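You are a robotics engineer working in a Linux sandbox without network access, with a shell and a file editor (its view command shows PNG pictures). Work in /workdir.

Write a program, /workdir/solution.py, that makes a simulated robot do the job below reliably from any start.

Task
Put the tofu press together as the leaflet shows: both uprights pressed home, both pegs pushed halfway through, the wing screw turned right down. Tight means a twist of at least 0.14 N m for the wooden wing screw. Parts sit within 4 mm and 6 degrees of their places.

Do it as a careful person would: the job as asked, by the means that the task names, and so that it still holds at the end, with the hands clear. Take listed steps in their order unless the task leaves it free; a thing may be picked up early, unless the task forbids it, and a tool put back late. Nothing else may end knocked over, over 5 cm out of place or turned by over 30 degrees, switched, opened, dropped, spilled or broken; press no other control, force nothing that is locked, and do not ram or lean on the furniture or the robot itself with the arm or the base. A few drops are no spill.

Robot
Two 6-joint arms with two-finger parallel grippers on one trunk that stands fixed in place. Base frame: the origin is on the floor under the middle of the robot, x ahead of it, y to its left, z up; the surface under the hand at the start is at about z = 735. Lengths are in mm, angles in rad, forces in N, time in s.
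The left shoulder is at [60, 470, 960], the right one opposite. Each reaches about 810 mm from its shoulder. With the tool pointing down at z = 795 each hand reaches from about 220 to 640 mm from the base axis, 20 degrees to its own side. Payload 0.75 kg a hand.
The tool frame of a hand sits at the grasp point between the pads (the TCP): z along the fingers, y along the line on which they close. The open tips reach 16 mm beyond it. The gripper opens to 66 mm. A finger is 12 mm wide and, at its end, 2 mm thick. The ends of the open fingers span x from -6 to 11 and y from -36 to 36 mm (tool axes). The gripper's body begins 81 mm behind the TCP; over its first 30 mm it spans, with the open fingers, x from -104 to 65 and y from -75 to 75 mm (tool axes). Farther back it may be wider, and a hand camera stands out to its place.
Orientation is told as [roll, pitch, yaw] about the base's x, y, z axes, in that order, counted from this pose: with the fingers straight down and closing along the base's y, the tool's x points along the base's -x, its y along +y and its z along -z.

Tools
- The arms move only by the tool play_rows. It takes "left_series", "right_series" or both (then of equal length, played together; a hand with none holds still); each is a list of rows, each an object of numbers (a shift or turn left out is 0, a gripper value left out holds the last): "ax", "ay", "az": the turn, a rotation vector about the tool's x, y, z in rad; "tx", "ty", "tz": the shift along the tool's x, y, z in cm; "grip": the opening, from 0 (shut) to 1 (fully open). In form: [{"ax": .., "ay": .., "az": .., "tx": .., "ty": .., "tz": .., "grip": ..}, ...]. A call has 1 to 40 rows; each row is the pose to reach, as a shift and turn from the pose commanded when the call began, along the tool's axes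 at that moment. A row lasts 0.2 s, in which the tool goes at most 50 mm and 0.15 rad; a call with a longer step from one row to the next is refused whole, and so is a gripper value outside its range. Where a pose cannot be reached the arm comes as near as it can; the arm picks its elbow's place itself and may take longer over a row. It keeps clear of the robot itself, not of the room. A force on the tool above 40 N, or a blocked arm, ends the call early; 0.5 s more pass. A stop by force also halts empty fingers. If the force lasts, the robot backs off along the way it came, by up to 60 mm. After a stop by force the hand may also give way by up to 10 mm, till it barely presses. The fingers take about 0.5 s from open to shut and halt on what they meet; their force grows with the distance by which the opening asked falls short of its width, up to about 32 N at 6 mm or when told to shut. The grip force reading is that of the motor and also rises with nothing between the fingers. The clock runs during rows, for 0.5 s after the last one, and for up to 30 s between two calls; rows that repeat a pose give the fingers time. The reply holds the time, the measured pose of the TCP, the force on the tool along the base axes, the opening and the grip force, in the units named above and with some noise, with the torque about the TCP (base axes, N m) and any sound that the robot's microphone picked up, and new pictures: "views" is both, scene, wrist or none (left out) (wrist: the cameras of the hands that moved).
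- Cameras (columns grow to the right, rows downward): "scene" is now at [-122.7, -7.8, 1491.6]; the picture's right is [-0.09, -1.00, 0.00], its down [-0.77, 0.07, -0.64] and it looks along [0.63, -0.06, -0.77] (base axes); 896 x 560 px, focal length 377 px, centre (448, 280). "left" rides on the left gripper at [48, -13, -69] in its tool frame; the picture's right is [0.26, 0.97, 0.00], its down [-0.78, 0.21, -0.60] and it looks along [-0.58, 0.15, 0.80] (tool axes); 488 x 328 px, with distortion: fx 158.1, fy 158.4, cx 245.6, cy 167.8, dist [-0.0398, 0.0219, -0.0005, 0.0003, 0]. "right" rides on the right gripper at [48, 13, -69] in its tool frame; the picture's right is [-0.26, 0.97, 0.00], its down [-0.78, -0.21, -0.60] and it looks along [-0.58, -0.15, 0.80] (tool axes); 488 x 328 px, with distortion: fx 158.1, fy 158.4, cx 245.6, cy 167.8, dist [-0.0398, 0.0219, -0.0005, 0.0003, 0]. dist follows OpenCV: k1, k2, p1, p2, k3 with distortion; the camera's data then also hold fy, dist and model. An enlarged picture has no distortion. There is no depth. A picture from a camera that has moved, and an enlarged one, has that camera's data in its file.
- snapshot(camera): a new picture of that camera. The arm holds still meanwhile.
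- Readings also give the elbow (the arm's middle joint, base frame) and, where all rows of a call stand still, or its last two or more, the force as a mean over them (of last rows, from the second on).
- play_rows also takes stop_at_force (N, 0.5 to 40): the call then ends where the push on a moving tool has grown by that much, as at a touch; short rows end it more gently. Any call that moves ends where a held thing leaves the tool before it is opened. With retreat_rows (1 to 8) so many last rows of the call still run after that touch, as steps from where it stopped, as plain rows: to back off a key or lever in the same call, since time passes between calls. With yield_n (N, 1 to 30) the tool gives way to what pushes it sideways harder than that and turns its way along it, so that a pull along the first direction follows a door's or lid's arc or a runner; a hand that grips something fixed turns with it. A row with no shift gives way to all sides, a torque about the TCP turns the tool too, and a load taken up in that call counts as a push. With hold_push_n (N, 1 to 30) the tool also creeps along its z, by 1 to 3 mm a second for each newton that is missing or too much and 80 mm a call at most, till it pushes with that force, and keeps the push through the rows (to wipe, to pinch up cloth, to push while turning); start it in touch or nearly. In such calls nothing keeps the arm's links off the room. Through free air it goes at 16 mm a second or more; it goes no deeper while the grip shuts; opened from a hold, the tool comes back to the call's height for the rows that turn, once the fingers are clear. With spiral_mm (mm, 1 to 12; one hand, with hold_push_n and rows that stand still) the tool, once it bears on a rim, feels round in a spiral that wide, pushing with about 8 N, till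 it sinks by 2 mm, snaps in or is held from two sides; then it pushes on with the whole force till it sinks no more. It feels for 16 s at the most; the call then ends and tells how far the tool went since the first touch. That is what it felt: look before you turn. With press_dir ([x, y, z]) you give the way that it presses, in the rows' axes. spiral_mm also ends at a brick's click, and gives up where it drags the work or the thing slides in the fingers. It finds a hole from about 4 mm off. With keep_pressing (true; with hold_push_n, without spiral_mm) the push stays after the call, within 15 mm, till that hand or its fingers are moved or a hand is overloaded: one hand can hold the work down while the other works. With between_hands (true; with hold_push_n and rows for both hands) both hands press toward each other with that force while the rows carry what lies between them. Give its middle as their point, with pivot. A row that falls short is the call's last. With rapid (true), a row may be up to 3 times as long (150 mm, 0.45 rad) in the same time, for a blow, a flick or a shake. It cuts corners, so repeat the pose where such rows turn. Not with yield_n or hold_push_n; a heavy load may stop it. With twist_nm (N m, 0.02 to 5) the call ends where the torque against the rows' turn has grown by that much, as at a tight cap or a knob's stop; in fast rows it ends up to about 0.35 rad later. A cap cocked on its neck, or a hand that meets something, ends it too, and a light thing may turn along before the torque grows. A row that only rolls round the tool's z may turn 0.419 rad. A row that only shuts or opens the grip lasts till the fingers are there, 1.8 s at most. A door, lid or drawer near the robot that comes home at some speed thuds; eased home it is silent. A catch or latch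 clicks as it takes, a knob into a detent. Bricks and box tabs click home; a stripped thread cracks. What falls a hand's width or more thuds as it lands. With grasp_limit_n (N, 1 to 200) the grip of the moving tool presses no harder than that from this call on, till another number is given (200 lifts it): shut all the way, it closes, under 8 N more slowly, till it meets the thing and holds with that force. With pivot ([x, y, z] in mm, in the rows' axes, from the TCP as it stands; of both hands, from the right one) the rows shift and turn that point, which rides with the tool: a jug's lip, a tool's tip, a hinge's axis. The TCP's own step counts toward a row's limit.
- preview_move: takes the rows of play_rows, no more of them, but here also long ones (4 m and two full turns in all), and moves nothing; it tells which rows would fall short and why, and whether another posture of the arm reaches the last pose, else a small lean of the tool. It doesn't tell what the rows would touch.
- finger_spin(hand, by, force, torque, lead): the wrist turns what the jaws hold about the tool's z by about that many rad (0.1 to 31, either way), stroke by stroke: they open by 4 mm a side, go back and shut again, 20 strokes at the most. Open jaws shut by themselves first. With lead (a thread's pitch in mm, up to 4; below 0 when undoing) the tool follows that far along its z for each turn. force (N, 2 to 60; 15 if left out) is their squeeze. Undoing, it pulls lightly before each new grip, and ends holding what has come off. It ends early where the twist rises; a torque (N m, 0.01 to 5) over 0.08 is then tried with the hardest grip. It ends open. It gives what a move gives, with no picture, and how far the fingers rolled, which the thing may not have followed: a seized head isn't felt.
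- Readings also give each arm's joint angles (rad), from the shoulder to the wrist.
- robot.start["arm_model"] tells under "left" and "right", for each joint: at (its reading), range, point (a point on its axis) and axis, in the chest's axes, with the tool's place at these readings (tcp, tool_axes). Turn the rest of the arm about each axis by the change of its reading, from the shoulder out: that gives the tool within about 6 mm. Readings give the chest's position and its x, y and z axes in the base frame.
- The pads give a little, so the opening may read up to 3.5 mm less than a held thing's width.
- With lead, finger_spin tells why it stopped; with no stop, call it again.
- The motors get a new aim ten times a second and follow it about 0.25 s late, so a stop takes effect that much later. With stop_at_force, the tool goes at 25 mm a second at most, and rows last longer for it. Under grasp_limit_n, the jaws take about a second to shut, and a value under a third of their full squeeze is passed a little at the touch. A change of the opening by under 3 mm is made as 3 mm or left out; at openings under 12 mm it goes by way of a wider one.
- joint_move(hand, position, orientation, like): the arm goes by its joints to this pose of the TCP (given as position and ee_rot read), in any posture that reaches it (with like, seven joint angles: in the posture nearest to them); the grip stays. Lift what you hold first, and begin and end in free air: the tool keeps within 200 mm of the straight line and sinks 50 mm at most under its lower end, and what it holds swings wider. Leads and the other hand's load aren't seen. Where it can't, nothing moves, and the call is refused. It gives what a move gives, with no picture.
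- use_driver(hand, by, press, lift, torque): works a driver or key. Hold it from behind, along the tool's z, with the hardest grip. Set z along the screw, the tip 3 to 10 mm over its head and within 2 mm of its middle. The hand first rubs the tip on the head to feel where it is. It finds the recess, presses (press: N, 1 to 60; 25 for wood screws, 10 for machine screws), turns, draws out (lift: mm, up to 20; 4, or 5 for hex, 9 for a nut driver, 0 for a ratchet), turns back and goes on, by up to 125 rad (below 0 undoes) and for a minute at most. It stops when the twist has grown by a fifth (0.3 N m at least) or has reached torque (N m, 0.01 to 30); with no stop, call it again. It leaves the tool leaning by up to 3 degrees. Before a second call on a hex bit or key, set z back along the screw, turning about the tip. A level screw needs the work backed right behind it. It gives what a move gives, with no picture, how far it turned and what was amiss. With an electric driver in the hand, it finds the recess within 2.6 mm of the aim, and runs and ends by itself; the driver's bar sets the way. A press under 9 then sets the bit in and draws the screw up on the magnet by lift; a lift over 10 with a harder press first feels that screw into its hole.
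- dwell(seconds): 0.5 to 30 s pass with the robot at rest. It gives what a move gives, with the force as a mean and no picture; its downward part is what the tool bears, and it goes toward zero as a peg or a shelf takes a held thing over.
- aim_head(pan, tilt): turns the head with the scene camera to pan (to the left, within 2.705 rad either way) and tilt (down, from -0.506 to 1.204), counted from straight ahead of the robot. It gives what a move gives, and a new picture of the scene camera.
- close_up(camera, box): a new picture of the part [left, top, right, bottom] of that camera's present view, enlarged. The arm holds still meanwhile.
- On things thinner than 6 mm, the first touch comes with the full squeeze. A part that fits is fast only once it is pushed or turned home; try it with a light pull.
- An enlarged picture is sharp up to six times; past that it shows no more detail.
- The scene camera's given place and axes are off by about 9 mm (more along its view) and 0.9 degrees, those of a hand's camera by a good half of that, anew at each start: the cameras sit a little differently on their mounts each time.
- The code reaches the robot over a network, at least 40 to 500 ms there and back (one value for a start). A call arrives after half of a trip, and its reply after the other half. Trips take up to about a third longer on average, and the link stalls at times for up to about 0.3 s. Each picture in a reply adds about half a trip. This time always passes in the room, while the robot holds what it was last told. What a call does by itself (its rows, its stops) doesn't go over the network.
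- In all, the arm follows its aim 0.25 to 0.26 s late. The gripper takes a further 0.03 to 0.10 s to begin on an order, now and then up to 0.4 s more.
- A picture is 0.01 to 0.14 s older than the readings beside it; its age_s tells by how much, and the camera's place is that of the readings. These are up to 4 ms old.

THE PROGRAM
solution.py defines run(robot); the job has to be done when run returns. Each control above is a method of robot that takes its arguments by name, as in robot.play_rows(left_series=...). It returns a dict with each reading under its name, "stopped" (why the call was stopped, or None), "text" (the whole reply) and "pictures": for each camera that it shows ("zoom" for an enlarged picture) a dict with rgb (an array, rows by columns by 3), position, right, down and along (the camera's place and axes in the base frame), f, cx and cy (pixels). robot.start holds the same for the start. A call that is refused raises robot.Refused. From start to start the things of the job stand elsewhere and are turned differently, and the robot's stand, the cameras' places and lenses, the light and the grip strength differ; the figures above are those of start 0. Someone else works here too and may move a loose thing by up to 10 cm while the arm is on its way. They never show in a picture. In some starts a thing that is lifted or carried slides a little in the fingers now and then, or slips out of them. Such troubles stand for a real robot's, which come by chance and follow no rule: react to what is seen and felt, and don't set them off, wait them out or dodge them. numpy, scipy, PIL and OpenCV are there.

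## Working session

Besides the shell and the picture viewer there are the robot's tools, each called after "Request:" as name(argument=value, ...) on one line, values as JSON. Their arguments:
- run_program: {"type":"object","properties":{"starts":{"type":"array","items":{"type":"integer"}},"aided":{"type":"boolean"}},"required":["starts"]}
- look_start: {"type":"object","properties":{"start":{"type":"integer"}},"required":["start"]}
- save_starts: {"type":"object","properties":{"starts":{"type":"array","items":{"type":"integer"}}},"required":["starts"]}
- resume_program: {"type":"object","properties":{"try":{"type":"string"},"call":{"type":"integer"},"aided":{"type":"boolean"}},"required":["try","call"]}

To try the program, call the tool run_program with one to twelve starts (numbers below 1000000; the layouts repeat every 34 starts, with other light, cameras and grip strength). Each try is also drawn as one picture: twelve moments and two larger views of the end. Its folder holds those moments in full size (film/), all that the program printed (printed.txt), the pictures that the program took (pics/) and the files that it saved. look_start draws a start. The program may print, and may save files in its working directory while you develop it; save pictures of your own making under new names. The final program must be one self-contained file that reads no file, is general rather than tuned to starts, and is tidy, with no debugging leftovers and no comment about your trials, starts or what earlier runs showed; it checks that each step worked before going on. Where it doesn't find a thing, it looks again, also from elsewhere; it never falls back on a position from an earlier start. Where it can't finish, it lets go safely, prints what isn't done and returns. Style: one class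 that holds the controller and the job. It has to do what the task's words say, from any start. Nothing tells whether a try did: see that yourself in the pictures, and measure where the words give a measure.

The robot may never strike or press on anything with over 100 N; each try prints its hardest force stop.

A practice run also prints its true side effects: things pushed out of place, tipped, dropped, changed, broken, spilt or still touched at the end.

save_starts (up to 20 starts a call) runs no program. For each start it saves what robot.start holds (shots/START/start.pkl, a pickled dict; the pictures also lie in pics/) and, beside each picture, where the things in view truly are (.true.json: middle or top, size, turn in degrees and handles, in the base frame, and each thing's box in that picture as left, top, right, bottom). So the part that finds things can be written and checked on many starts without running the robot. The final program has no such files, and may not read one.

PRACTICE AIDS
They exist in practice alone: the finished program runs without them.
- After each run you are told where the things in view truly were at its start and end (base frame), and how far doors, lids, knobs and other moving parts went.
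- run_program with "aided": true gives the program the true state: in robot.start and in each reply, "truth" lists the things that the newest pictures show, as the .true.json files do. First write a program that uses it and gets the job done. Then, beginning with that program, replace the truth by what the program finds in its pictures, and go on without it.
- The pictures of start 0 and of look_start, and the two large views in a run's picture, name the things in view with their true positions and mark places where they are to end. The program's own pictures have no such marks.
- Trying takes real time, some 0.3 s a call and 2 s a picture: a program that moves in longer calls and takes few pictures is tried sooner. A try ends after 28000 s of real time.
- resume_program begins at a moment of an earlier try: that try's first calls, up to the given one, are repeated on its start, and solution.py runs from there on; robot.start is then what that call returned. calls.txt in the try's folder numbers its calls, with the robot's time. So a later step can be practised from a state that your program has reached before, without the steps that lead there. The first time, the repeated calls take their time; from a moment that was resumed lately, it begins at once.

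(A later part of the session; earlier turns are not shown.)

```bash
cd /workdir; cat src/i_*
```

```text
    # ------------------------------------------------------------ seeing

    def blockers(self):
        return [self.trunk, self.board, self.base] + self.parts + [n for a in self.arms for n in [a.tool] + a.links]

    def built(self):
        """The base and the parts that are on it."""
        return [self.base] + [part for part in self.parts if part.parent is self.base]

    def picture(self, eye, points, margin=12.0):
        """An enlarged picture that takes in these points, with so many mm around them."""
        lens = self.lenses[eye.name]
        local = carry(inverse(world(eye)), points)
        depth = np.maximum(local[:, 2:], 0.3 * np.linalg.norm(local, axis=1, keepdims=True))
        pixels, border = lens.centre + lens.f * local[:, :2] / depth, lens.f * margin / depth
        low, high = np.clip((pixels - border).min(0), 0, lens.size), np.clip((pixels + border).max(0), 0, lens.size)
        size = lens.size * np.clip(((high - low) / lens.size).max(), 1 / 6, 0.98)
        corner = np.clip((low + high - size) / 2, 0, lens.size - size)
        reply = self.robot.close_up(camera=eye.name, box=np.r_[corner, corner + size].tolist())
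        return new_view(reply["pictures"]["zoom"], eye)

    def in_kit(self, points):
        return carry(self.base.local, points)

    def on_board(self, points):
        return carry(world(self.board), points)

    def over_base(self, points):
        return (np.abs(carry(inverse(self.base.local), points)[..., :2]) < (100, 150)).all(-1)

    def new_part(self, kind, place, shift=2.0, angle=2.0):
        part = frame(place, shape=kind.shape, name=kind.name)
        part.kind, part.doubt, part.step, part.merit = kind, np.linalg.inv(spread(shift, angle)), None, 1.0
        return part

    def find_kit(self, pan, tilt):
        """Finds the base with the board and its racks, and with them the head camera's true pose.
        Gives pictures of the table, or None."""
        picture = self.take(self.robot.aim_head(pan=pan, tilt=tilt))["pictures"]["scene"]
        given = camera_pose(picture)
        self.head = frame(given, name="scene")
        view = new_view(picture, self.head)
        self.base = frame(pose(), shape=base_shape())
        self.board = frame(pose(), self.base, board_shape())
        self.table = frame(pose(), self.board, table_shape())
        turns = turn(np.arange(-16, 17, 4)[:, None] * DEG * Z)
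        spots = np.mgrid[330:720:6, -260:260:6, 0:1].reshape(3, -1).T + (SURFACE - TABLE_TOP) * Z
        tone = view.image[..., 1]
        wood = np.clip((tone - np.percentile(sample(tone, project(view, spots)[0]), 25) - 0.18) / 0.2, 0, 1)
        scores = sweep(view, self.base.shape, turns, spots, wood, np.zeros(wood.shape, bool))
        kinds, flipped = self.kinds, turn(np.pi * X)
        stowed = [(kinds.long, pose((x, 300, 9))) for x in (30, 85)]
        stowed += [(kinds.short, pose((x, 300, 6), flipped)) for x in (-30, -85)]
        stowed += [(kinds.peg, pose((-155, y, -10), turn(np.pi / 2 * Y))) for y in (-200, -255)]
        self.parts = [self.new_part(kind, place, 1.5, 1.0) for kind, place in stowed]
        for part in self.parts:
            part.parent = self.base
        things = [self.base, self.board] + self.parts
        level = np.diag([10, 10, 0.01, 1e-5, 1e-5, 3 * DEG]) ** 2
        depth = 14 ** 2 * np.outer(*[np.r_[given[:3, 2], 0, 0, 0]] * 2)
        head_belief = (self.head, given, np.linalg.inv(np.linalg.inv(spread(7, 0.8)) + depth))
        for _ in range(4):
            k, i = np.unravel_index(scores.argmax(), scores.shape)
            scores[:, np.linalg.norm(spots - spots[i], axis=1) < 25] = -9
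            self.base.local, self.head.local = pose(spots[i], turns[k]), given.copy()
            views = self.survey()
            for _ in range(3):
                search(views, things, things, self.base, level * 0.3)
                search(views, things, things, self.head, np.linalg.inv(spread(3, 0.3)) + depth, 3000)
                beliefs = [(self.base, self.base.local.copy(), np.linalg.inv(level * 4)), head_belief]
                result = fit(views, things, things, beliefs, (9, 6, 4, 2.5, 1.5))
                if min(result.share(self.base), result.share(*things)) > 0.68:
                    break
            if result.share(*things) > 0.58:
                break
        else:
            return None
        views += [self.picture(self.head, self.in_kit([(-85, -135, -24), (-85, 135, -24), (85, 0, 0)]))]
        fit(views, things, things, beliefs, (2.5, 1.5, 1, 1))
        for node in self.parts + [self.board]:
            attach(node, None)
        self.base.doubt = sliding(0.5)
        self.head.home = self.head.local.copy()
        return views[:2]

    def survey(self):
        return [self.picture(self.head, self.on_board([(-260, 560 * s, -30), (-260, -60 * s, -30), (110, 0, 40)]))
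                for s in (1, -1)]

    def overlook(self, arm):
        """Pictures of an arm's side of the table from above, by its hand's camera."""
        side = np.sign(arm.shoulder[1])
        self.grip(arm, FULL_OPENING)
        self.travel(arm, self.posture(arm, self.within_reach(arm, pose(self.on_board((-90, 150 * side, 250)), TOOL_DOWN))))
        self.look([arm], [], self.outline(self.base), head=False)
        return [self.picture(arm.eye, self.on_board([(x, y * side, BOARD_TOP) for x in (-190, 160) for y in span]))
                for span in ((-40, 240), (200, 480))]

    def within_reach(self, arm, tool):
        while backward(arm, tool)[1] < 25:
            tool = shifted(tool, 10 * unit(arm.shoulder - tool[:3, 3]) * [1, 1, 0.2])
        return tool

    def outline(self, part, near=None, reach=70.0):
        """A thing's skin in the base frame, or what of it lies within reach of a point."""
        points = carry(world(part), part.shape.skin)
        if near is None:
            return points
        distances = np.linalg.norm(points - near, axis=1)
        return points[distances < max(reach, distances.min() + 10)]

    def wood_in(self, view):
        """Where a picture is wood-coloured, and where that tells nothing."""
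        spots = self.on_board(np.mgrid[-210:110:20, -440:440:20, 0:1].reshape(3, -1).T + BOARD_TOP * Z)
        tone = view.image[..., 1] + 0.5 * view.image[..., 2]
        pixels = project(view, spots)[0]
        pixels = pixels[((pixels > 0) & (pixels < view.size)).all(1)]
        plain = np.percentile(sample(tone, pixels), 25) if len(pixels) > 8 else np.percentile(tone, 10)
        wood = np.clip((tone - plain - 0.2) / 0.18, 0, 1)
        grid = np.mgrid[0:view.size[1], 0:view.size[0]][::-1].transpose(1, 2, 0)
        on_table = carry(inverse(self.board.local), ray_to_level(view, grid, SURFACE))
        beyond = (on_table[..., 0] < -252) | (on_table[..., 0] > 130) | (np.abs(on_table[..., 1] + 30) > 610)
        return wood, beyond | silhouette(view, [n for n in self.blockers() if n is not self.board], 2)

    def sight(self, view, part):
        return unit(world(part)[:3, 3] - world(view.eye)[:3, 3])

    def lay_down(self, part, view, perched):
        """Slides a part along the camera's line of sight till it rests on the board or the table. It is left
        higher where it would lie well inside some other thing or, if perched, on the first thing it meets."""
        up = part.local[:3, 2] * np.sign(part.local[2, 2])
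        if up[2] > np.cos(8 * DEG):
            part.local = nudge(part.local, np.r_[0, 0, 0, np.cross(up, Z)])
        ray = self.sight(view, part)
        places = np.array([shifted(part.local, ray * s) for s in np.arange(-90, 70, 0.6)])
        points = carry_all(places, np.vstack([part.shape.skin, part.shape.edges[::5, :3]]))
        local = carry(inverse(self.board.local), points)
        on_board = (local[..., 0] > -220) & (local[..., 0] < 120) & (np.abs(local[..., 1]) < 450)
        floor = np.where(on_board, BOARD_TOP, np.where(local[..., 0] > -255, TABLE_TOP, -1e3))
        above = np.logical_and.accumulate((local[..., 2] - floor).min(1) > -0.7)
        others = solids_of([n for n in [self.board, self.base] + self.parts if n is not part])
        room = clearance(points[above], 0, others, 1.0).min(1)
        free = np.nonzero(np.logical_and.accumulate(room > -0.7) if perched else room > -3.5)[0]
        if len(free):
            part.local = places[free[-1]]

    def judge(self, part, view, wood, known, reaches=(5, 3, 1.5, 1), perched=False):
        """Fits a guess at a loose part to a picture and notes how well it matches."""
        blockers = self.blockers() + [part]
        for spans in (reaches, reaches[-2:]):
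            self.lay_down(part, view, perched)
            tilt = 0.7 if abs(part.local[2, 2]) > 0.999 else 5
            belief = spread(np.array([6, 6, 1.5]), np.array([tilt, tilt, 10]))
            result = fit([view], [part], blockers, [(part, part.local.copy(), belief)], spans)
        part.merit = result.share(part) * overlap(view, part, wood, known)
        poor, ray = max(0.85 - part.merit, 0), np.r_[self.sight(view, part), 0, 0, 0]
        part.doubt = result.covariance + np.linalg.inv(spread(0.7 + 6 * poor, 1.2 + 15 * poor)) + 9 * np.outer(ray, ray)
        return part

    def guesses(self, kind, view):
        """Places and turns at which a part of this kind may lie in a picture, with their merits."""
        wood, known = self.wood_in(view)
        spare = cv2.erode(((wood > 0.5) & ~known).astype(np.uint8), np.ones((3, 3), np.uint8))
        pixels = np.argwhere(spare[::3, ::3])[:, ::-1] * 3.0
        pixels = pixels[::1 + len(pixels) // 1500]
        parts = []
        for rest in kind.rests if len(pixels) else ():
            count = 40 if abs(rest[2, 2]) < 0.99 else 20 if len(kind.twins) == 2 else 1
            turns = turn(np.arange(count)[:, None] * np.pi / 20 * Z) @ rest
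            places = ray_to_level(view, pixels, self.board.local[2, 3] + BOARD_TOP - (kind.shape.skin @ rest[2]).min())
            scores = sweep(view, kind.shape, turns, places, wood, known)
            for _ in range(3):
                k, i = np.unravel_index(scores.argmax(), scores.shape)
                parts.append((scores[k, i], self.new_part(kind, pose(places[i], turns[k]))))
                alike = np.einsum("nij,ij->n", turns, turns[k]) > 2.75
                scores[np.outer(alike, np.linalg.norm(pixels - pixels[i], axis=1) < 14)] = -9
        best = max([score for score, _ in parts], default=0)
        return [self.judge(part, view, wood, known, (7, 4, 2.5, 2)) for score, part in parts if score > 0.6 * best]

    def find(self, kind, views):
        """Finds a loose part of this kind among the wood in the pictures that is not yet explained."""
        guesses = sorted((part for view in views for part in self.guesses(kind, view)), key=lambda part: -part.merit)
        found = []
        while guesses and guesses[0].merit > 0.2 and len(found) < 3 and all(part.merit < 0.6 for part in found):
            sight = self.sight(views[0], guesses[0])
            alike = [part for part in guesses if length(self.sight(views[0], part) - sight) < 0.045]
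            found.append(self.refine(alike[:8], self.picture(views[0].eye, self.outline(alike[0]), 25)))
            guesses = [part for part in guesses if not among(part, alike)]
        return max((part for part in found if part.merit > 0.35), key=lambda part: part.merit, default=None)

    def refine(self, guesses, view):
        """The best of these guesses at one part, and of poses like them, by an enlarged picture."""
        best, kind = guesses[0], guesses[0].kind
        rivals = [part.local for part in guesses] + [best.local @ pose(axes=turn(v)) for v in self.look_alikes(kind)]
        wood, known = self.wood_in(view)
        best.merit = 0
        for _ in range(4):
            tried = [self.judge(self.new_part(kind, place), view, wood, known) for place in rivals]
            tried.append(self.judge(self.new_part(kind, best.local), view, wood, known, perched=True))
            merit, best = best.merit, max(tried + [best], key=lambda part: part.merit)
            if best.merit > 0.82 or best.merit < merit + 0.02:
                break
            levers = [np.linalg.norm(np.cross(kind.shape.skin, axis), axis=1).max() for axis in (X, Y, Z)]
            rivals = [best.local @ pose(axes=turn(k * v)) for v in np.diag(8 / np.array(levers)) for k in (-1, 1)]
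            probe = self.new_part(kind, best.local)
            search([view], [probe], self.blockers() + [probe], probe, np.linalg.inv(spread(3, 250 / max(levers))))
            rivals.append(probe.local)
        self.turned_over(best, view)
        return best

    def turned_over(self, part, view):
        """Tells by its grey disc whether the block is the other way up than believed, and amends that."""
        if part.kind is not self.kinds.block:
            return False
        eye = world(view.eye)[:3, 3]
        facing = -self.sight(view, part) @ world(part)[:3, 2]
        ring = turn(np.arange(16)[:, None] * np.pi / 8 * Z) @ X
        rings = [carry(world(part), radius * ring + 28 * np.sign(facing) * Z) for radius in (6, 16.5)]
        solids = solids_of([node for node in self.blockers() if node is not part])
        rings = [points[~hidden(points, eye, solids, 1.5)] for points in rings]
        if abs(facing) < 0.3 or min(len(points) for points in rings) < 8:
            return False
        middle, rim = (np.median(sample(view.image[..., 1], project(view, points)[0])) for points in rings)
        if (middle < rim - 0.2) == (facing > 0):
            return False
        part.local = part.local @ pose(axes=turn(np.pi * X))
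        return True

    def look_alikes(self, kind):
        """Turns under which a part has much the same outline."""
        if kind is self.kinds.upright:
            return [np.pi * X, np.pi / 2 * Z, np.pi * unit(X + Y)]
        if kind is self.kinds.screw:
            return [a * DEG * Z for a in (-60, -30, 30, 60, 90)]
        return [np.pi * X] if kind is self.kinds.block else []

    def missing(self, kind):
        return sum(step.kind is kind for step in self.steps) - sum(part.kind is kind for part in self.parts)

    def find_parts(self, views):
        """Seeks whatever parts are not accounted for, the large ones first."""
        kinds = self.kinds
        for kind in (kinds.beam, kinds.long, kinds.short, kinds.plate, kinds.upright, kinds.block, kinds.screw, kinds.peg):
            for _ in range(self.missing(kind)):
                part = self.find(kind, views)
                if part:
                    self.parts.append(part)

    def find_fingers(self, arm, views):
        """Finds where the hand's camera truly sits from the outline of the open fingers."""
        given, best = arm.eye.local.copy(), None
        for start in np.array([(0, 0, 0), (5, 5, 5), (-5, 5, -5), (5, -5, -5), (-5, -5, 5)], float):
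            arm.eye.local = shifted(given, start)
            fingers = frame(pose(), arm.tool, hand_shape(FULL_OPENING))
            search(views, [fingers], [], arm.eye, np.linalg.inv(spread(5, 0.1)))
            result = fit(views, [fingers], [], [(arm.eye, given, spread(7, 0.25))], (3, 2, 1.5, 1, 1))
            if best is None or result.share(fingers) > best[0]:
                best = (result.share(fingers), arm.eye.local)
        arm.eye.local = best[1]

    def calibrate(self, arm):
        """Learns an arm's error by looking at the base from a few sides."""
        self.grip(arm, FULL_OPENING)
        tips = [(0, -45, 16), (0, 45, 16), (0, 0, -25)]
        views = [self.picture(arm.eye, carry(arm.tool.local, tips))]
        toward = unit((self.base.local[:3, 3] - arm.shoulder) * [1, 1, 0])
        facing, good = np.arctan2(toward[1], toward[0]), 0
        for back, high, lean, spin in ((170, 200, 0, 0), (130, 170, -0.3, 0.9), (130, 170, 0.3, -0.9)) * 2:
            axes = turn(facing * Z) @ turn(lean * X) @ turn(-0.25 * Y) @ turn(spin * Z) @ TOOL_DOWN
            target = self.within_reach(arm, pose(self.base.local[:3, 3] - back * toward + high * Z, axes))
            self.travel(arm, self.posture(arm, target))
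            if len(views) == 1:
                views.append(self.picture(arm.eye, carry(arm.tool.local, tips)))
                self.find_fingers(arm, views)
            seen = self.look([arm], [], self.in_kit([(x, y, 0) for x in (-120, 100) for y in (-200, 200)]), head=False)
            good += seen.share(self.base) > 0.55
            if good == 3:
                return
        raise Trouble(f"the {arm.side} hand's camera does not find the base")

    def look(self, arms, parts, points, head=True):
        """Fits the hands, what they hold, the base and the given parts to new pictures of these
        points. Where one of them matches poorly, it is sought more and more widely."""
        views = [self.picture(arm.eye, points) for arm in arms] + ([self.picture(self.head, points)] if head else [])
        held = [arm.held for arm in arms if arm.held]
        for part in held:
            part.doubt = part.doubt + np.linalg.inv(spread(0.4, 0.5)) * (part.parent is not self.base)
        parts = [part for part in parts if not among(part, held)] + held
        nodes = [arm.tool for arm in arms] + parts + [self.base]
        things = [self.base, self.board] + [p for p in self.parts if p.step or among(p, parts)]
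        starts = [node.local.copy() for node in nodes]
        doubts = [self.tool_doubt(arm) for arm in arms] + [node.doubt for node in nodes[len(arms):]]
        result, at_base = self.match(views, things, nodes, starts, doubts), head and self.over_base(points).any()
        for limit, shift, angle in ((0.78, 5, 9), (0.6, 15, 22)):
            poor = [part for part in parts if result.share(part) < limit and not (part.step and limit > 0.7)]
            lost = at_base and result.seen(*self.built()) > 20 and result.share(*self.built()) < limit - 0.13
            if not poor and not lost:
                break
            judged, poor = poor + self.built() * bool(lost), poor + [self.base] * bool(lost)
            found = [node.local for node in nodes]
            wider = [doubt + self.wandering(node, shift, angle) if among(node, poor) else doubt
                     for node, doubt in zip(nodes, doubts)]
            second = self.match(views, things, nodes, starts, wider)
            if second.share(*judged) > result.share(*judged) + 0.07:
                result = second
            else:
                for node, place in zip(nodes, found):
                    node.local = place
        result.views = views
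        if result.share(*things) < 0.35:
            for node, start in zip(nodes, starts):
                node.local = start
            return result
        blocks = [result.covariance[6 * k:6 * k + 6, 6 * k:6 * k + 6] for k in range(len(nodes))]
        for arm, block in zip(arms, blocks):
            self.correct(arm, block)
        for part, block in zip(parts, blocks[len(arms):]):
            part.doubt = block + np.linalg.inv(spread(0.15, 0.1))
        self.base.doubt = blocks[-1] + sliding(0.1)
        return result

    def wandering(self, node, shift, angle):
        """The covariance of the ways in which a thing may have moved unseen."""
        if node is self.base:
            return sliding(shift, angle / 2)
        if node.parent is None:
            return sliding(shift, angle / 2) + np.linalg.inv(spread(shift / 4, angle / 5))
        if node.parent is not self.base:
            return swinging(node, shift, angle)
        if node.kind is self.kinds.screw:
            return np.linalg.inv(spread(shift / 10, np.array([0.2, 0.2, 1]) * angle))
        if node.kind is self.kinds.peg:
            return np.linalg.inv(spread(np.array([shift, 0.6, 0.15]), np.array([0.3, 0.2, 2.0])))
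        return np.linalg.inv(spread(shift / 2, angle / 2))

    def match(self, views, things, nodes, starts, doubts):
        """Fits frames from these starting poses, with a search first for those much in doubt."""
        blockers = self.blockers()
        for node, start in zip(nodes, starts):
            node.local = start.copy()
        sizes = [np.sqrt(np.diag(d)[:3].max()) + 60 * np.sqrt(np.diag(d)[3:].max()) for d in doubts]
        for node, doubt, size in zip(nodes, doubts, sizes):
            if size > 3.5:
                search(views, things, blockers, node, doubt * 1.5, 4000 if size > 10 else 1500)
        beliefs = [(node, start, np.linalg.inv(doubt)) for node, start, doubt in zip(nodes, starts, doubts)]
        beliefs.append((self.head, self.head.home, spread(0.4, 0.02)))
        return fit(views, things, blockers, beliefs, (4, 2.5, 1.5, 1, 1) if max(sizes) > 2 else (2.5, 1.5, 1, 1))

    def best_match(self, views, node, starts, doubt):
        """Fits one thing from each of these poses and leaves it at the best; tells how well it matches."""
        tries = [(self.match(views, [node], [node], [start], [doubt]).share(node), node.local) for start in starts]
        share, node.local = max(tries, key=lambda attempt: attempt[0])
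        node.doubt = doubt * min(1.0, 2.0 / doubt[0, 0])
        return share
```

```bash
cd /workdir; cat src/j_*
```

```text
    # ------------------------------------------------------------ planning

    HANDOVER_COST = 6.0

    def strain(self, arm, tools):
        """How awkward each run of tool poses (last axis but two) is for an arm; inf if beyond it."""
        tools = np.array(tools)
        tools[..., :3, 3] -= arm.error[6:9]
        q, left = backward(arm, tools)
        q = q - arm.error[:6]
        room = np.minimum(q - arm.limits[:, 0], arm.limits[:, 1] - q).min(-1)
        cost = (22 / np.maximum(left - 3, 1e-3) + 0.12 / np.maximum(room - 0.08, 1e-5)
                + 0.2 / np.maximum(q[..., 4] - 0.15, 1e-5)).max(-1)
        jump = np.abs(q - q[..., :1, :]).max((-1, -2))
        return np.where((cost < 7) & (jump < 0.9), cost + jump, np.inf)

    def run_costs(self, arm, tools, openings, solids, slack=0.0):
        """The cost of each run of tool poses, with the hand's opening at each of them."""
        shape = tools.shape[:-3]
        openings = np.broadcast_to(openings, tools.shape[:-2]).reshape(-1, tools.shape[-3])
        tools = tools.reshape(-1, *tools.shape[-3:])
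        costs = self.strain(arm, tools)
        some = np.nonzero(np.isfinite(costs))[0]
        if len(some):
            keys = np.round(np.c_[tools[some, 0, :3].reshape(-1, 12) * 20 + 0.013, openings[some, 0]])
            _, first, back = np.unique(keys.astype(int), axis=0, return_index=True, return_inverse=True)
            room = hand_room(tools[some[first]], openings[some[first]], solids).min(1)[back.ravel()] + slack
            costs[some] += np.where(room > 0.3, 3 / (np.maximum(room, 0.3) + 0.5) - 0.35, np.inf)
        return costs.reshape(shape)

    def goal(self, step, out=0.0):
        """Where a step's part belongs, going by where its mates truly are, so many mm short of home."""
        home = self.base.local @ step.home
        moves = [carry(world(mate.part) @ inverse(self.base.local @ mate.part.home), self.in_kit(point))
                 - self.in_kit(point) for mate, point in step.mates]
        if len(moves) == 2:
            span = self.in_kit(step.mates[1][1]) - self.in_kit(step.mates[0][1])
            home = nudge(home, np.r_[0, 0, 0, 0, 0, np.cross(span, moves[1] - moves[0])[2] / (span @ span)])
        way = self.base.local[:3, :3] @ step.way
        move = np.mean(moves, 0) if moves else np.zeros(3)
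        return shifted(home, move - (move @ way + out) * way)

    def put_costs(self, arm, part, step, grasps, widths, slack=0.0):
        """What it costs to set a part in from each grasp, for each of its like turns and for each
        distance short of home at which it may be let go of."""
        costs, spans = [], widths[:, None, None] + np.array([0, 0, RELEASE, RELEASE])
        solids = self.obstacles(without=[part])
        for last in step.lasts:
            outs = (step.entry + 22, max(step.entry / 2, last), last, last)
            tools = np.array([self.goal(step, out) for out in outs]) @ (part.kind.twins @ grasps[:, None])[:, :, None]
            tools[:, :, 3] = backed(tools[:, :, 3], 30)
            costs.append(self.run_costs(arm, tools, spans, solids, slack) + 0.3 * (last - step.lasts[0]))
        return np.stack(costs, -1)

    def pick_costs(self, arm, part, lean):
        """What it costs to take a part by each grasp; those like one that has failed cost more."""
        kind = part.kind
        at = world(part) @ kind.grasps @ lean
        tools = np.stack([at, backed(at, 18), backed(at, 40), pose(30 * Z) @ at], 1)
        openings = np.minimum(kind.openings + 30 * length(turn_of(lean[:3, :3])), FULL_OPENING)
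        costs = self.run_costs(arm, tools, openings[:, None], self.obstacles(without=[part]))
        for failed in self.failures:
            costs += 2.5 * (np.linalg.norm((at - failed) * [40, 40, 40, 1], axis=(1, 2)) < 28)
        return costs

    def pair_costs(self, kind, grasp, width, opening, takes):
        """What it costs for the other hand to take each of these grasps while this one holds."""
        ways = np.stack([backed(kind.grasps[takes], d) for d in (0, 20, 45)], 1)
        hands = [frame(grasp, shape=hand_shape(round(span))) for span in (width, opening)]
        hands.append(frame(backed(grasp, 25), shape=hands[1].shape))
        room = hand_room(ways, kind.openings[takes, None], solids_of(hands), 20.0).min(1)
        return np.where(room > 5, 14 / np.maximum(room, 5) - 0.7, np.inf)

    def spread_best(self, kind, costs, count):
        """The cheapest grasps, leaving out those much like a cheaper one."""
        marks = carry_all(kind.grasps, np.array([PAD, (0, 0, -45), (25, 0, 0)])).reshape(len(costs), -1)
        costs, chosen = costs.copy(), []
        while len(chosen) < count and np.isfinite(costs.min()):
            chosen.append(int(costs.argmin()))
            costs[np.linalg.norm(marks - marks[chosen[-1]], axis=1) < (12 if len(kind.twins) == 2 else 24)] = np.inf
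        return np.array(chosen, int)

    def values(self, part, step):
        """For each arm, what it costs to finish the step from each grasp without letting go."""
        kind = part.kind
        return {arm.side: self.put_costs(arm, part, step, kind.grasps, kind.widths).min((1, 2)) + kind.costs
                for arm in self.arms}

    def passes(self, kind, grasp, width, opening, theirs, mine):
        """The other hand's grasps, with what it costs to finish by way of each. Where that hand
        cannot finish, it is to hold the part while this one takes it anew."""
        takes = self.spread_best(kind, theirs, 40)
        costs = self.pair_costs(kind, grasp, width, opening, takes) + theirs[takes] if len(takes) else np.zeros(0)
        if not np.isfinite(costs).any():
            takes, costs = self.spread_best(kind, kind.costs, 150), np.full(150, np.inf)
            costs = costs[:len(takes)]
            for last in self.spread_best(kind, mine, 8):
                onward = self.pair_costs(kind, kind.grasps[last], kind.widths[last], kind.openings[last], takes)
                costs = np.minimum(costs, onward + mine[last] + self.HANDOVER_COST)
            costs = costs + 0.5 * kind.costs[takes] + self.pair_costs(kind, grasp, width, opening, takes)
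        return takes, costs + self.HANDOVER_COST

    def plan_pick(self, part, step):
        """The arm, grasp and lean with which the step costs least in all."""
        kind, values, options = part.kind, self.values(part, step), []
        for angle in (0, 12, -12):
            if angle and (kind.widths.min() < 20 or options and min(o.cost for o in options) < 14):
                break
            lean = pose(PAD - abs(angle) / 3 * Z, turn(angle * DEG * X)) @ pose(-PAD)
            for arm in self.arms:
                picks = self.pick_costs(arm, part, lean) + abs(angle) / 3
                mine, theirs = values[arm.side], values[self.other(arm).side]
                k = int((picks + mine).argmin())
                options.append(Record(arm=arm, index=k, lean=lean, cost=picks[k] + mine[k], direct=True))
                for k in self.spread_best(kind, picks + 0.5 * kind.costs, 24):
                    start = picks[k] + 0.5 * kind.costs[k]
                    if start + self.HANDOVER_COST + min(theirs.min(), 9 + mine.min()) < min(o.cost for o in options):
                        costs = self.passes(kind, kind.grasps[k], kind.widths[k], kind.openings[k], theirs, mine)[1]
                        options.append(Record(arm=arm, index=k, lean=lean, cost=start + costs.min(), direct=False))
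        return min(options, key=lambda option: option.cost)

    def plan_meeting(self, giver, part, step):
        """The other hand's grasp, and a pose of the part at which both arms are at ease."""
        kind, taker, grasp = part.kind, self.other(giver), inverse(part.local)
        values = self.values(part, step)
        takes, costs = self.passes(kind, grasp, part.width, part.width + RELEASE, values[taker.side], values[giver.side])
        chance = np.random.default_rng(1)
        places = np.tile(np.eye(4), (5000, 1, 1))
        places[:, :3, :3] = Rotation.from_quat(chance.standard_normal((5000, 4))).as_matrix()
        places[:, :3, 3] = chance.uniform((280, -90, SURFACE + 110), (460, 90, SURFACE + 240), (5000, 3))
        gives = np.stack([places @ grasp, backed(places @ grasp, 45)], 1)
        overhang = np.maximum(self.on_board((-180, 0, 0))[0] - places[:, 0, 3], 0)
        ease = self.strain(giver, gives) + (places[:, 2, 3] - SURFACE - 110) / 80 + overhang / 40
        places, gives, ease = (v[np.isfinite(ease)] for v in (places, gives, ease))
        solids, best = self.obstacles(without=[part]), None
        for k in np.argsort(costs)[:5]:
            if not np.isfinite(costs[k]):
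                break
            tools = np.stack([backed(places @ kind.grasps[takes[k]], d) for d in (0, 45, 80)], 1)
            total = costs[k] + 0.6 * (ease + self.strain(taker, tools))
            some = np.argsort(total)[:250]
            room = np.minimum(hand_room(np.concatenate([tools[some], gives[some]], 1), 50.0, solids, 30.0).min(1),
                              clearance(carry_all(places[some], kind.shape.skin), 0, solids).min(1))
            total = np.where(room >= 27, total[some], np.inf)
            if np.isfinite(total.min()) and (best is None or total.min() < best.cost):
                best = Record(cost=total.min(), index=takes[k], place=places[some[total.argmin()]])
        if best is None:
            raise Trouble(f"there is no way to pass the {kind.name} to the other hand")
        return best

    def plan_touch(self, part, line):
        """An arm, and its pose for any point, with which the shut fingertips can follow a line downward."""
        axes = Rotation.from_quat(np.random.default_rng(2).standard_normal((9000, 4))).as_matrix()
        leans = np.arccos(-axes[:, 2, 2])
        axes, leans = axes[leans < 65 * DEG], leans[leans < 65 * DEG]
        corners = np.array([(x, y, 16) for x in (-1.3, 8.3) for y in (-2.5, 2.5)]) @ axes.transpose(0, 2, 1)
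        tips = corners[np.arange(len(axes)), corners[..., 2].argmin(1)]
        tools = np.tile(np.eye(4), (len(axes), len(line), 1, 1))
        tools[..., :3, :3], tools[..., :3, 3] = axes[:, None], line - tips[:, None]
        solids = self.obstacles(without=[part])
        costs = np.array([self.run_costs(arm, tools, 0.0, solids) + 4 * leans ** 2 for arm in self.arms])
        side, k = np.unravel_index(costs.argmin(), costs.shape)
        if not np.isfinite(costs.min()):
            raise Trouble(f"the top of the {part.name} is out of reach")
        return self.arms[side], lambda point: pose(point - tips[k], axes[k])

    def plan_rest(self, arm):
        """A tool pose at which the held part lies on a free spot of the board near by, as it would by
        itself if the arm can manage that."""
        part, chance, count = arm.held, np.random.default_rng(3), 4000
        rests, twins = (np.array(turns)[chance.integers(len(turns), size=count), :3, :3]
                        for turns in (part.kind.rests, part.kind.twins))
        tilts = chance.standard_normal((count, 3)) * chance.choice((0, 0.25, 0.7), (count, 1))
        here = carry(inverse(self.board.local), world(part)[:3, 3])
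        spots = here + chance.standard_normal((count, 3)) * chance.choice((30, 80, 200), (count, 1))
        places = np.tile(np.eye(4), (count, 1, 1))
        places[:, :3, :3] = turn(chance.uniform(-np.pi, np.pi, (count, 1)) * Z) @ turn(tilts) @ rests @ twins
        places[:, :3, 3] = self.on_board(np.clip(spots, (-170, -390, BOARD_TOP), (70, 390, BOARD_TOP)))
        places[:, 2, 3] += 1.0 - (places[:, 2, :3] @ part.shape.skin.T).min(1)
        tools, solids = places @ inverse(part.local), self.obstacles(without=[part])
        runs = np.stack([tools, backed(tools, 30), pose(40 * Z) @ tools], 1)
        costs = self.run_costs(arm, runs, part.width + RELEASE, solids) + 12 * np.linalg.norm(tilts, axis=1)
        some = np.nonzero(np.isfinite(costs))[0]
        if not len(some):
            raise Trouble(f"there is no room to lay the {part.name} down")
        room = clearance(carry_all(pose(25 * Z) @ places[some], part.shape.skin[::2]), 0, solids, 25.0).min(1)
        effort = np.abs(backward(arm, tools[some])[0] - arm.q).sum(1)
        return tools[some[np.argmin(costs[some] - room + 2 * effort)]]

    def lay_out_steps(self):
        """The leaflet's steps. Home is the part's pose in kit axes and way the way it goes in. It has
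        to pass gates, so many mm short of home, with some play; it may be let go of at any of lasts."""
        kinds = self.kinds

        def step(name, kind, place, gates, play, axes=None, way=-Z, mates=(), lasts=(0,)):
            self.steps.append(Record(name=name, kind=kind, home=pose(place, axes), gates=gates, entry=gates[0],
                                     play=play, way=way, mates=mates, lasts=lasts, part=None, begun=False,
                                     done=False))
            return self.steps[-1]

        longs = [step(name + " long side", kinds.long, (k * GROOVE_X, 0, 27), [6], 0.5)
                 for name, k in (("far", 1), ("near", -1))]
        sides = (("left", 1), ("right", -1))
        for name, k in sides:
            step(name + " short side", kinds.short, (0, k * NOTCH_Y, 30), [60, 30], 0.5, turn(np.pi * unit(X + Y)),
                 mates=[(side, (side.home[0, 3], k * NOTCH_Y, 45)) for side in longs], lasts=(0, 9, 18))
        plate = step("plate", kinds.plate, (0, 0, 19), [60], 1.0, lasts=(0, 6, 12, 20))
        step("block", kinds.block, (0, 0, 38), [50, 28], 0.8, mates=[(plate, (0, 0, 30))])
        posts = [step(name + " upright", kinds.upright, (0, k * POST_Y, 53), [18], 0.5) for name, k in sides]
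        beam = step("beam", kinds.beam, (0, 0, 88), [48], 0.7,
                    mates=[(post, post.home[:3, 3] + 65 * Z) for post in posts])
        for (name, k), post in zip(sides, posts):
            step(name + " peg", kinds.peg, (0, k * POST_Y, 105), [52], 0.6, turn(np.pi / 2 * Y), X,
                 [(post, (0, k * POST_Y, 105))], (0, 26))
        step("wing screw", kinds.screw, (0, 0, 100.6), [34.9], 0.8, mates=[(beam, (0, 0, 100))], lasts=(18.5,))
```

```bash
cd /workdir; cat src/l_*
```

```text
    # ------------------------------------------------------------ taking and passing

    def close_on(self, arm, part, index, lean=np.eye(4), giver=None, again=False):
        """Brings the hand to a grasp by sight and shuts it; again tells that it has just let go there."""
        kind, arms = part.kind, [arm] + [giver] * bool(giver)
        grasp = kind.grasps[index] @ lean
        extra = 30 * length(turn_of(lean[:3, :3]))
        opening = kind.openings[index] + extra
        if abs(opening - arm.opening) > 3:
            self.grip(arm, opening)
        self.travel(arm, self.posture(arm, backed(world(part) @ grasp, 32 if again else 45)), 6.0 if again else 28.0)
        for back, leeway in ((0, 9),) if again else ((22, 14), (0, 5)):
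            pad = carry(world(part) @ grasp, PAD)
            seen = self.look(arms, [part] * (not giver), self.outline(part, pad, 100))
            if seen.share(part) < 0.45 or length(carry(world(part) @ grasp, PAD) - pad) > leeway:
                raise Trouble(f"the {kind.name} is not where it was")
            self.settle(arm, backed(world(part) @ grasp, back), 2.0 if back else 1.0 + 0.3 * again,
                        tries=2 if back else 4, pace=10.0)
        lying = inverse(arm.tool.local) @ world(part)
        self.grip(arm, 0)
        if not -6 < arm.opening - kind.widths[index] < 3 + extra * bool(part.step):
            self.grip(arm, opening)
            raise Trouble(f"the fingers missed the {kind.name}")
        meant = pose(-PAD) @ inverse(kind.grasps[index])
        off = gap(np.eye(4), pose(-PAD) @ lying @ inverse(meant)) * [1, 0, 1, 0, 1, 0]
        part.width, arm.held = kind.widths[index], part
        if part.step and kind is self.kinds.screw:
            return
        part.local, part.parent = pose(PAD) @ nudge(np.eye(4), off) @ meant, arm.tool
        part.doubt = swinging(part, 1.2, 2.5)

    def let_go(self, arm, back=45.0):
        """Opens the fingers as far as there is room, and draws them back."""
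        part, arm.held = arm.held, None
        if part.parent is arm.tool:
            attach(part, self.base if part.step else None)
            part.doubt = np.linalg.inv(spread(1.5, 1.5))
        way = np.array([backed(arm.tool.local, d) for d in (0, 12, 25)])
        openings = np.minimum(arm.opening + 1 + np.array([RELEASE, 10, 14, 20]), FULL_OPENING)
        solids = self.obstacles(arm, [part])
        rooms = np.array([hand_room(way, opening, solids, 3.0).min() for opening in openings])
        self.play(arm, [self.idle_aim(arm)] * 3, 20, opening=openings[np.argmax(rooms + 0.02 * openings)])
        line = [self.posture(arm, backed(way[0], d), arm.q) for d in (6, 12, 22, back)]
        self.follow(arm, line, (4.0, 4.0, 8.0, 12.0))

    def on_base(self, part):
        return self.over_base(world(part)[:3, 3])

    def holds_firmly(self, arm):
        """Whether the fingers meet the held part with their pads, and not only with their very tips."""
        pads = np.mgrid[-1:9:3, 0:1, -8:17:2].reshape(3, -1).T.astype(float)
        ends = carry(arm.tool.local, pads + np.multiply.outer((-1, 1), arm.opening / 2 * Y)[:, None])
        gaps = clearance(ends, 0, solids_of([arm.held])).mean(0)
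        return gaps.min() < 2.0 and pads[gaps < gaps.min() + 0.8, 2].min() < 11

    def pick(self, part, plan, step):
        arm, lift = plan.arm, max(32.0, (step.entry + 10) * self.on_base(part))
        self.failures.append(world(part) @ part.kind.grasps[plan.index] @ plan.lean)
        self.close_on(arm, part, plan.index, plan.lean)
        self.slide(arm, shifted(arm.tool.local, lift * Z))
        if self.look([arm], [], self.outline(part)).share(part) < 0.58 or not self.holds_firmly(arm):
            raise Trouble(f"the {part.name} does not sit in the fingers as it should")
        self.failures.pop()

    def pass_on(self, giver, part, step):
        taker, meeting = self.other(giver), self.plan_meeting(giver, part, step)
        self.travel(giver, self.posture(giver, meeting.place @ inverse(part.local)))
        self.close_on(taker, part, meeting.index, giver=giver)
        self.let_go(giver)
        self.park(giver)
        return taker

    def fetch(self, step):
        """Gets a part for this step into a hand that can set it in. One that lies on the base goes first."""
        arm = next((arm for arm in self.arms if arm.held), None)
        if arm is None:
            options = [(self.plan_pick(part, step), part) for part in self.parts
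                       if part.kind is step.kind and not part.step]
            options = [(plan.cost - 50 * self.on_base(part), plan, part) for plan, part in options]
            cost, plan, part = min(options, key=lambda option: option[0], default=(np.inf, None, None))
            if not np.isfinite(cost):
                for _, _, part in options:
                    self.forget(part)
                raise Trouble(f"no {step.kind.name} is in sight that could be taken")
            arm = plan.arm
            self.park(self.other(arm))
            self.pick(part, plan, step)
            if not plan.direct:
                arm = self.pass_on(arm, part, step)
        for _ in range(2):
            if np.isfinite(self.plan_put(arm, step).cost):
                return arm
            arm = self.pass_on(arm, arm.held, step)
        return arm

    def lay_aside(self, arm):
        """Lays the held part on the board and lets go of it."""
        tool = self.plan_rest(arm)
        self.travel(arm, self.posture(arm, shifted(tool, 40 * Z)))
        self.slide(arm, tool, 5.0, free=False)
        self.let_go(arm)
        self.park(arm)

    # ------------------------------------------------------------ setting in

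    def plan_put(self, arm, step):
        part = arm.held
        costs = self.put_costs(arm, part, step, inverse(part.local)[None], np.array([part.width]), 1.5)[0]
        twin, last = np.unravel_index(costs.argmin(), costs.shape)
        return Record(cost=costs.min(), twin=part.kind.twins[twin], last=step.lasts[last])

    def way_in(self, step):
        return self.base.local[:3, :3] @ step.way

    def misfit(self, part, step):
        """How far a part is short of home in the middle and where it lags most, how far to the side
        of its way, and by what angle askew."""
        here, way, goal = world(part), self.way_in(step), self.goal(step)
        off = min((gap(here, goal @ twin) for twin in part.kind.twins), key=lambda s: length(s[3:]))
        if len(part.kind.twins) > 2:
            off[3:] -= here[:3, 2] * (here[:3, 2] @ off[3:])
        lags = np.cross(off[3:], self.leading(part, step) @ here[:3, :3].T) @ way
        return Record(out=off[:3] @ way, lag=off[:3] @ way + lags.max(), askew=length(off[3:]),
                      aside=length(off[:3] - way * (off[:3] @ way)))

    def leading(self, part, step):
        """The points of a part that go in first."""
        ahead = part.shape.skin @ (step.home[:3, :3].T @ step.way)
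        return part.shape.skin[ahead > ahead.max() - 2]

    def tool_for(self, part, step, out, aside=np.zeros(3)):
        """The tool pose at which a held part is so many mm short of home."""
        return shifted(self.goal(step, out), aside) @ inverse(step.home) @ part.home @ inverse(part.local)

    def look_at(self, arms, part, step):
        """Looks at a part together with its place and its mates."""
        points = np.vstack([self.outline(part), carry(self.goal(step), part.shape.skin)])
        seen = self.look(arms, [part] + [mate.part for mate, _ in step.mates], points)
        if seen.share(part) < 0.4:
            raise Trouble(f"the {part.name} is not where it should be")
        if seen.seen(*self.built()) > 20 and seen.share(*self.built()) < 0.5:
            raise Trouble("the base is not where it was")
        if self.turned_over(part, seen.views[-1]):
            raise Trouble("the block is upside down")

    def line_up(self, arm, part, step, out, aside=np.zeros(3), tries=7):
        """Holds a part over its place, with its leading end well aligned."""
        points = carry(part.local, self.leading(part, step))
        self.settle(arm, self.tool_for(part, step, out, aside), step.play, points, self.way_in(step), tries, 6.0)

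    def feed(self, arm, part, step, last, aside):
        """Leads a part on by short, light steps till it is there or goes no farther."""
        stalls, out, beyond = 0, self.misfit(part, step).out, 0.4 if step.kind is self.kinds.peg else 2.5
        while out > last + 0.6 and stalls < (4 if out > last + 1.8 else 1):
            ahead = max([gate for gate in step.gates if gate - 3 < out] + [last])
            stride = np.clip(out - ahead - 2, 3.5, 11.0) + 0.8 * stalls
            self.slide(arm, self.tool_for(part, step, max(out - stride, last - beyond), aside), 4.0, free=False)
            before, out = out, self.misfit(part, step).out
            stalls = stalls + 1 if before - out < 0.6 else stalls * (before - out < 1.8)
        part.doubt = part.doubt + swinging(part, 0.8, 1.2)
        self.base.doubt = self.base.doubt + sliding(0.8)
        for mate, _ in step.mates:
            mate.part.doubt = mate.part.doubt + np.linalg.inv(spread(0.3, 0.5))

    def put(self, arm, step):
        """Sets the held part in, as far as it goes without force, and looks after each gate. Where it
        has caught, it is lifted a little and tried again slightly to one side."""
        part, plan = arm.held, self.plan_put(arm, step)
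        if not np.isfinite(plan.cost):
            raise Trouble(f"the {part.name} cannot be set in as it is held")
        part.home = step.home @ plan.twin
        self.travel(arm, self.posture(arm, self.tool_for(part, step, step.entry + 22)))
        part.doubt = part.doubt + swinging(part, 1.0, 1.5)
        for out, tries in ((7, 2), (3, 7)):
            expected = self.tool_for(part, step, step.entry + out)
            self.look_at([arm], part, step)
            change = gap(expected, self.tool_for(part, step, step.entry + out))
            if length(change[:3]) + 60 * length(change[3:]) > 16:
                raise Trouble(f"the {part.name} or its place has shifted")
            self.line_up(arm, part, step, step.entry + out, tries=tries)
        way, misses, aside, step.begun = self.way_in(step), 0, np.zeros(3), True
        stages = [gate - 7 for gate in step.gates if gate - 7 > plan.last + 4] + [plan.last]
        while stages:
            self.feed(arm, part, step, stages[0], aside)
            self.look_at([arm], part, step)
            lag = self.misfit(part, step).lag
            gate = min([gate for gate in step.gates if gate > lag - 8], default=step.entry)
            if lag < stages[0] + 3.2 or lag < step.gates[-1] - 8:
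                stages.pop(0)
                continue
            misses += 1
            if misses > 8:
                raise Trouble(f"the {part.name} does not go in")
            aside = 0.55 * np.sqrt(misses - 1) * turn(2.4 * misses * way) @ np.cross(way, Y)
            self.slide(arm, shifted(arm.tool.local, -(gate + 4 - self.misfit(part, step).out) * way), 5.0)
            self.line_up(arm, part, step, gate + 3, aside)
        part.step, step.part = step, part

    def follow_fall(self, arm, step):
        """Finds a part that was let go of above its place: it may have dropped home, or have stuck."""
        part, out = step.part, self.misfit(step.part, step).out
        points = np.vstack([self.outline(part), carry(self.goal(step), part.shape.skin)])
        views = [self.picture(eye, points) for eye in (arm.eye, self.head)]
        starts = [inverse(self.base.local) @ self.goal(step, share * out) @ inverse(step.home) @ part.home
                  for share in (0, 0.5, 1)]
        self.best_match(views, part, starts, np.linalg.inv(spread(np.array([1.0, 1.0, 2.0]), 2.0)))

    def press(self, arm, step, point, most):
        """Pushes down on an upright, harder and harder till it snaps home or the fingers slide."""
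        start = arm.tool.local.copy()
        for force in range(8, most + 1, 3):
            if self.snapped() or start[2, 3] - arm.tool.local[2, 3] > 6:
                break
            self.bear(arm, shifted(start, -1.0 * Z), point, -force * Z)
        self.base.doubt = self.base.doubt + sliding(1.0)

    def snapped(self):
        return any("snap" in line for line in self.sounds)

    def tamp(self, step):
        """Presses on a part's top with the shut fingertips, toward the end that stands higher."""
        part, lag = step.part, max(self.misfit(step.part, step).lag, 0)
        heights = part.shape.skin @ step.home[2, :3]
        top = part.shape.skin[heights > heights.max() - 0.5]
        middle = (top.min(0) + top.max(0)) / 2
        spot = middle + 0.5 * (top[np.argmax(top @ world(part)[2, :3])] - middle) * (np.ptp(top, axis=0) > 60)
        arm, tool_at = self.plan_touch(part, carry(world(part), spot) + np.outer((25, 0, -lag), Z))
        self.park(self.other(arm))
        self.grip(arm, 0)
        self.travel(arm, self.posture(arm, tool_at(carry(world(part), spot) + 25 * Z)))
        self.look_at([arm], part, step)
        point = carry(world(part), spot)
        self.settle(arm, tool_at(point + 4 * Z), 1.0, tries=3)
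        for depth in np.arange(1, lag + 6, 3):
            self.slide(arm, tool_at(point - depth * Z), 3.0, free=False)
            if length(arm.tool.local[:3, 3] - tool_at(point - depth * Z)[:3, 3]) > 4:
                break
        if step.kind is self.kinds.upright:
            self.press(arm, step, point, 32)
        self.slide(arm, tool_at(point + 30 * Z))
        part.doubt = part.doubt + np.linalg.inv(spread(np.array([0.5, 0.5, 1 + lag / 2]), 2.0))
        return arm

    def bed_in(self, step):
        """Takes a peg to lie on the floor of its hole, so that pictures need only tell how far in it is."""
        part = step.part
        part.local = inverse(self.base.local) @ shifted(self.goal(step, self.misfit(part, step).out), -0.6 * Z)
        part.doubt = self.wandering(part, 5, 1)

    def push_through(self, step):
        """Takes a peg anew by a free end and leads it on till it stands out equally on both sides."""
        part, kind = step.part, step.kind
        at = world(part) @ kind.grasps
        there = pose(self.misfit(part, step).out * self.way_in(step)) @ at
        tools = np.stack([at, backed(at, 18), backed(at, 40), there, backed(there, 30)], 1)
        solids = self.obstacles(without=[part])
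        costs = np.array([self.run_costs(arm, tools, kind.openings[:, None], solids) for arm in self.arms])
        if not np.isfinite(costs.min()):
            self.forget(part)
            raise Trouble(f"the {step.name} is out of reach")
        side, index = np.unravel_index(costs.argmin(), costs.shape)
        arm = self.arms[side]
        self.park(self.other(arm))
        self.close_on(arm, part, index)
        target = shifted(arm.tool.local, self.goal(step)[:3, 3] - world(part)[:3, 3])
        self.settle(arm, target, 1.0, tries=3, pace=4.0)
        self.let_go(arm)
        return arm

    # ------------------------------------------------------------ the wing screw

    PITCH = 5.0

    def wound(self, step, angle):
        """The screw's pose once it has been turned in by a further angle."""
        out = self.misfit(step.part, step).out - self.PITCH * angle / (2 * np.pi)
        return pose(self.goal(step, out)[:3, 3], turn((heading(world(step.part)) - angle) * Z))

    def rethread(self, step, angle, doubt):
        """Takes the screw to have turned by an angle, give or take so many degrees."""
        part = step.part
        part.local, part.parent = inverse(self.base.local) @ self.wound(step, angle), self.base
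        rise = np.hypot(np.sqrt(part.doubt[2, 2]), 0.3 * abs(angle))
        part.doubt = np.linalg.inv(spread(np.array([0.3, 0.3, rise]), np.array([0.3, 0.3, doubt])))

    def skewed(self, grasps, angle):
        """Grasps of the screw with the hand set an angle ahead of its wing."""
        return pose(axes=turn(-angle * Z)) @ grasps

    def plan_stroke(self, step, arm, wings, ahead):
        """Which of these grasps turns the screw farthest with ease, and how far."""
        kind, angles = step.kind, np.linspace(0, np.pi, 37)
        tools = np.array([self.wound(step, angle) for angle in angles]) @ self.skewed(kind.grasps[wings, None], ahead)
        runs = np.stack([tools[:, 1:], tools[:, :-1], backed(tools[:, 1:], 30), backed(tools[:, :-1], 40)], 2)
        openings = kind.openings[wings, None, None] + 30 * ahead
        costs = self.run_costs(arm, runs, openings, self.obstacles(without=[step.part]))
        distances = np.abs(backward(arm, tools[:, :1])[0] - arm.q).max(-1)
        merits = 4 * angles[1:] - np.maximum.accumulate(costs, 1) - 0.6 * distances
        skew_cost, least = (30, 18 * DEG) if self.misfit(step.part, step).out < 1.6 else (6, 30 * DEG)
        merits -= skew_cost * ahead + 30 * np.maximum(least - angles[1:], 0)
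        index, k = np.unravel_index(merits.argmax(), merits.shape)
        return Record(arm=arm, index=wings[index], ahead=ahead, angle=angles[k + 1], merit=merits.max())

    def take_wing(self, step):
        """Takes the screw by its wing where a long stroke can follow. Fingers that shut on the wing's
        flat sides may be set a little ahead of it: they bring it round as they close."""
        part, kind = step.part, step.kind
        pads = carry_all(kind.grasps, PAD[None])[:, 0]
        wings = np.nonzero((pads[:, 2] > 20) & (np.abs(pads[:, 1]) < 1) & (kind.grasps[:, 2, 2] < -0.1))[0]
        flats = wings[kind.widths[wings] < 20]
        choices = [(wings, 0.0)] + [(flats, angle * DEG) for angle in (8, 16, 24)]
        plans = [self.plan_stroke(step, arm, *choice) for arm in self.arms for choice in choices]
        near = {arm.side: length(arm.tool.local[:3, 3] - world(part)[:3, 3]) < 120 for arm in self.arms}
        plan = max(plans, key=lambda plan: plan.merit + 3 * near[plan.arm.side])
        if not np.isfinite(plan.merit):
            raise Trouble("the wing screw is out of reach")
        self.park(self.other(plan.arm))
        grasp = kind.grasps[plan.index]
        lean = inverse(grasp) @ self.skewed(grasp, plan.ahead)
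        self.close_on(plan.arm, part, plan.index, lean, again=near[plan.arm.side])
        self.rethread(step, plan.ahead, 2 + 0.5 * plan.ahead / DEG)
        return plan

    def stroke(self, arm, step, angle):
        """Turns the screw with the hand that holds its wing; tells whether the twist ended that."""
        start, postures = arm.tool.local.copy(), [arm.q]
        grasp = inverse(self.wound(step, 0)) @ start
        for share in np.linspace(0, angle, int(angle / 0.11) + 2)[1:]:
            postures.append(self.posture(arm, self.wound(step, share) @ grasp, postures[-1]))
        try:
            self.follow(arm, postures[1:], 44.0, free=False, twist_nm=0.35)
        except Trouble as trouble:
            if "torque" not in str(trouble):
                raise
            return True
        finally:
            self.rethread(step, -gap(start, arm.tool.local)[5], 4)
            self.base.doubt = self.base.doubt + sliding(1.0, 1.5)
        return False

    def turn_wing(self, arm, step, room):
        """Turns the screw by an angle, in small steps near its seat, and tells whether it has come tight.
        It has once the torque reads well above the joints' friction, or holds the fingers apart, or turns
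        the whole press: each of these takes more than 0.14 N m."""
        facing, halted, twist, friction = heading(self.base.local), False, 0.3, 0.5
        while arm.opening < step.part.width + 2.5:
            if halted or room < 2 * DEG:
                return False
            free = (self.misfit(step.part, step).out - 1.0) / self.PITCH * 2 * np.pi
            angle = min(max(free, np.clip(13 * (0.8 - twist), 2.5, 8) * DEG), room)
            halted, room, twist = self.stroke(arm, step, angle), room - angle, arm.torque[2]
            if halted or free - angle < 1.0:
                if twist > max(friction + 0.3, 0.6):
                    break
                self.look([arm], [], np.vstack([self.outline(step.part), self.outline(self.base)]))
                if facing - heading(self.base.local) > 1.5 * DEG:
                    break
            friction = min(friction, twist)
        return self.misfit(step.part, step).out < 2.5

    def wind_down(self, step):
        """Turns the screw in, stroke by stroke, till it is tight."""
        for _ in range(70):
            if self.tight:
                return
            self.rethread(step, 0, 5)
            plan = self.take_wing(step)
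            self.tight = self.turn_wing(plan.arm, step, plan.angle)
            self.let_go(plan.arm, 32.0)
            if self.tight:
                self.rethread(step, 0, 8)
                self.look_at([plan.arm], step.part, step)
                self.tight = self.misfit(step.part, step).out < 2.5
        raise Trouble("the wing screw does not come tight")
```

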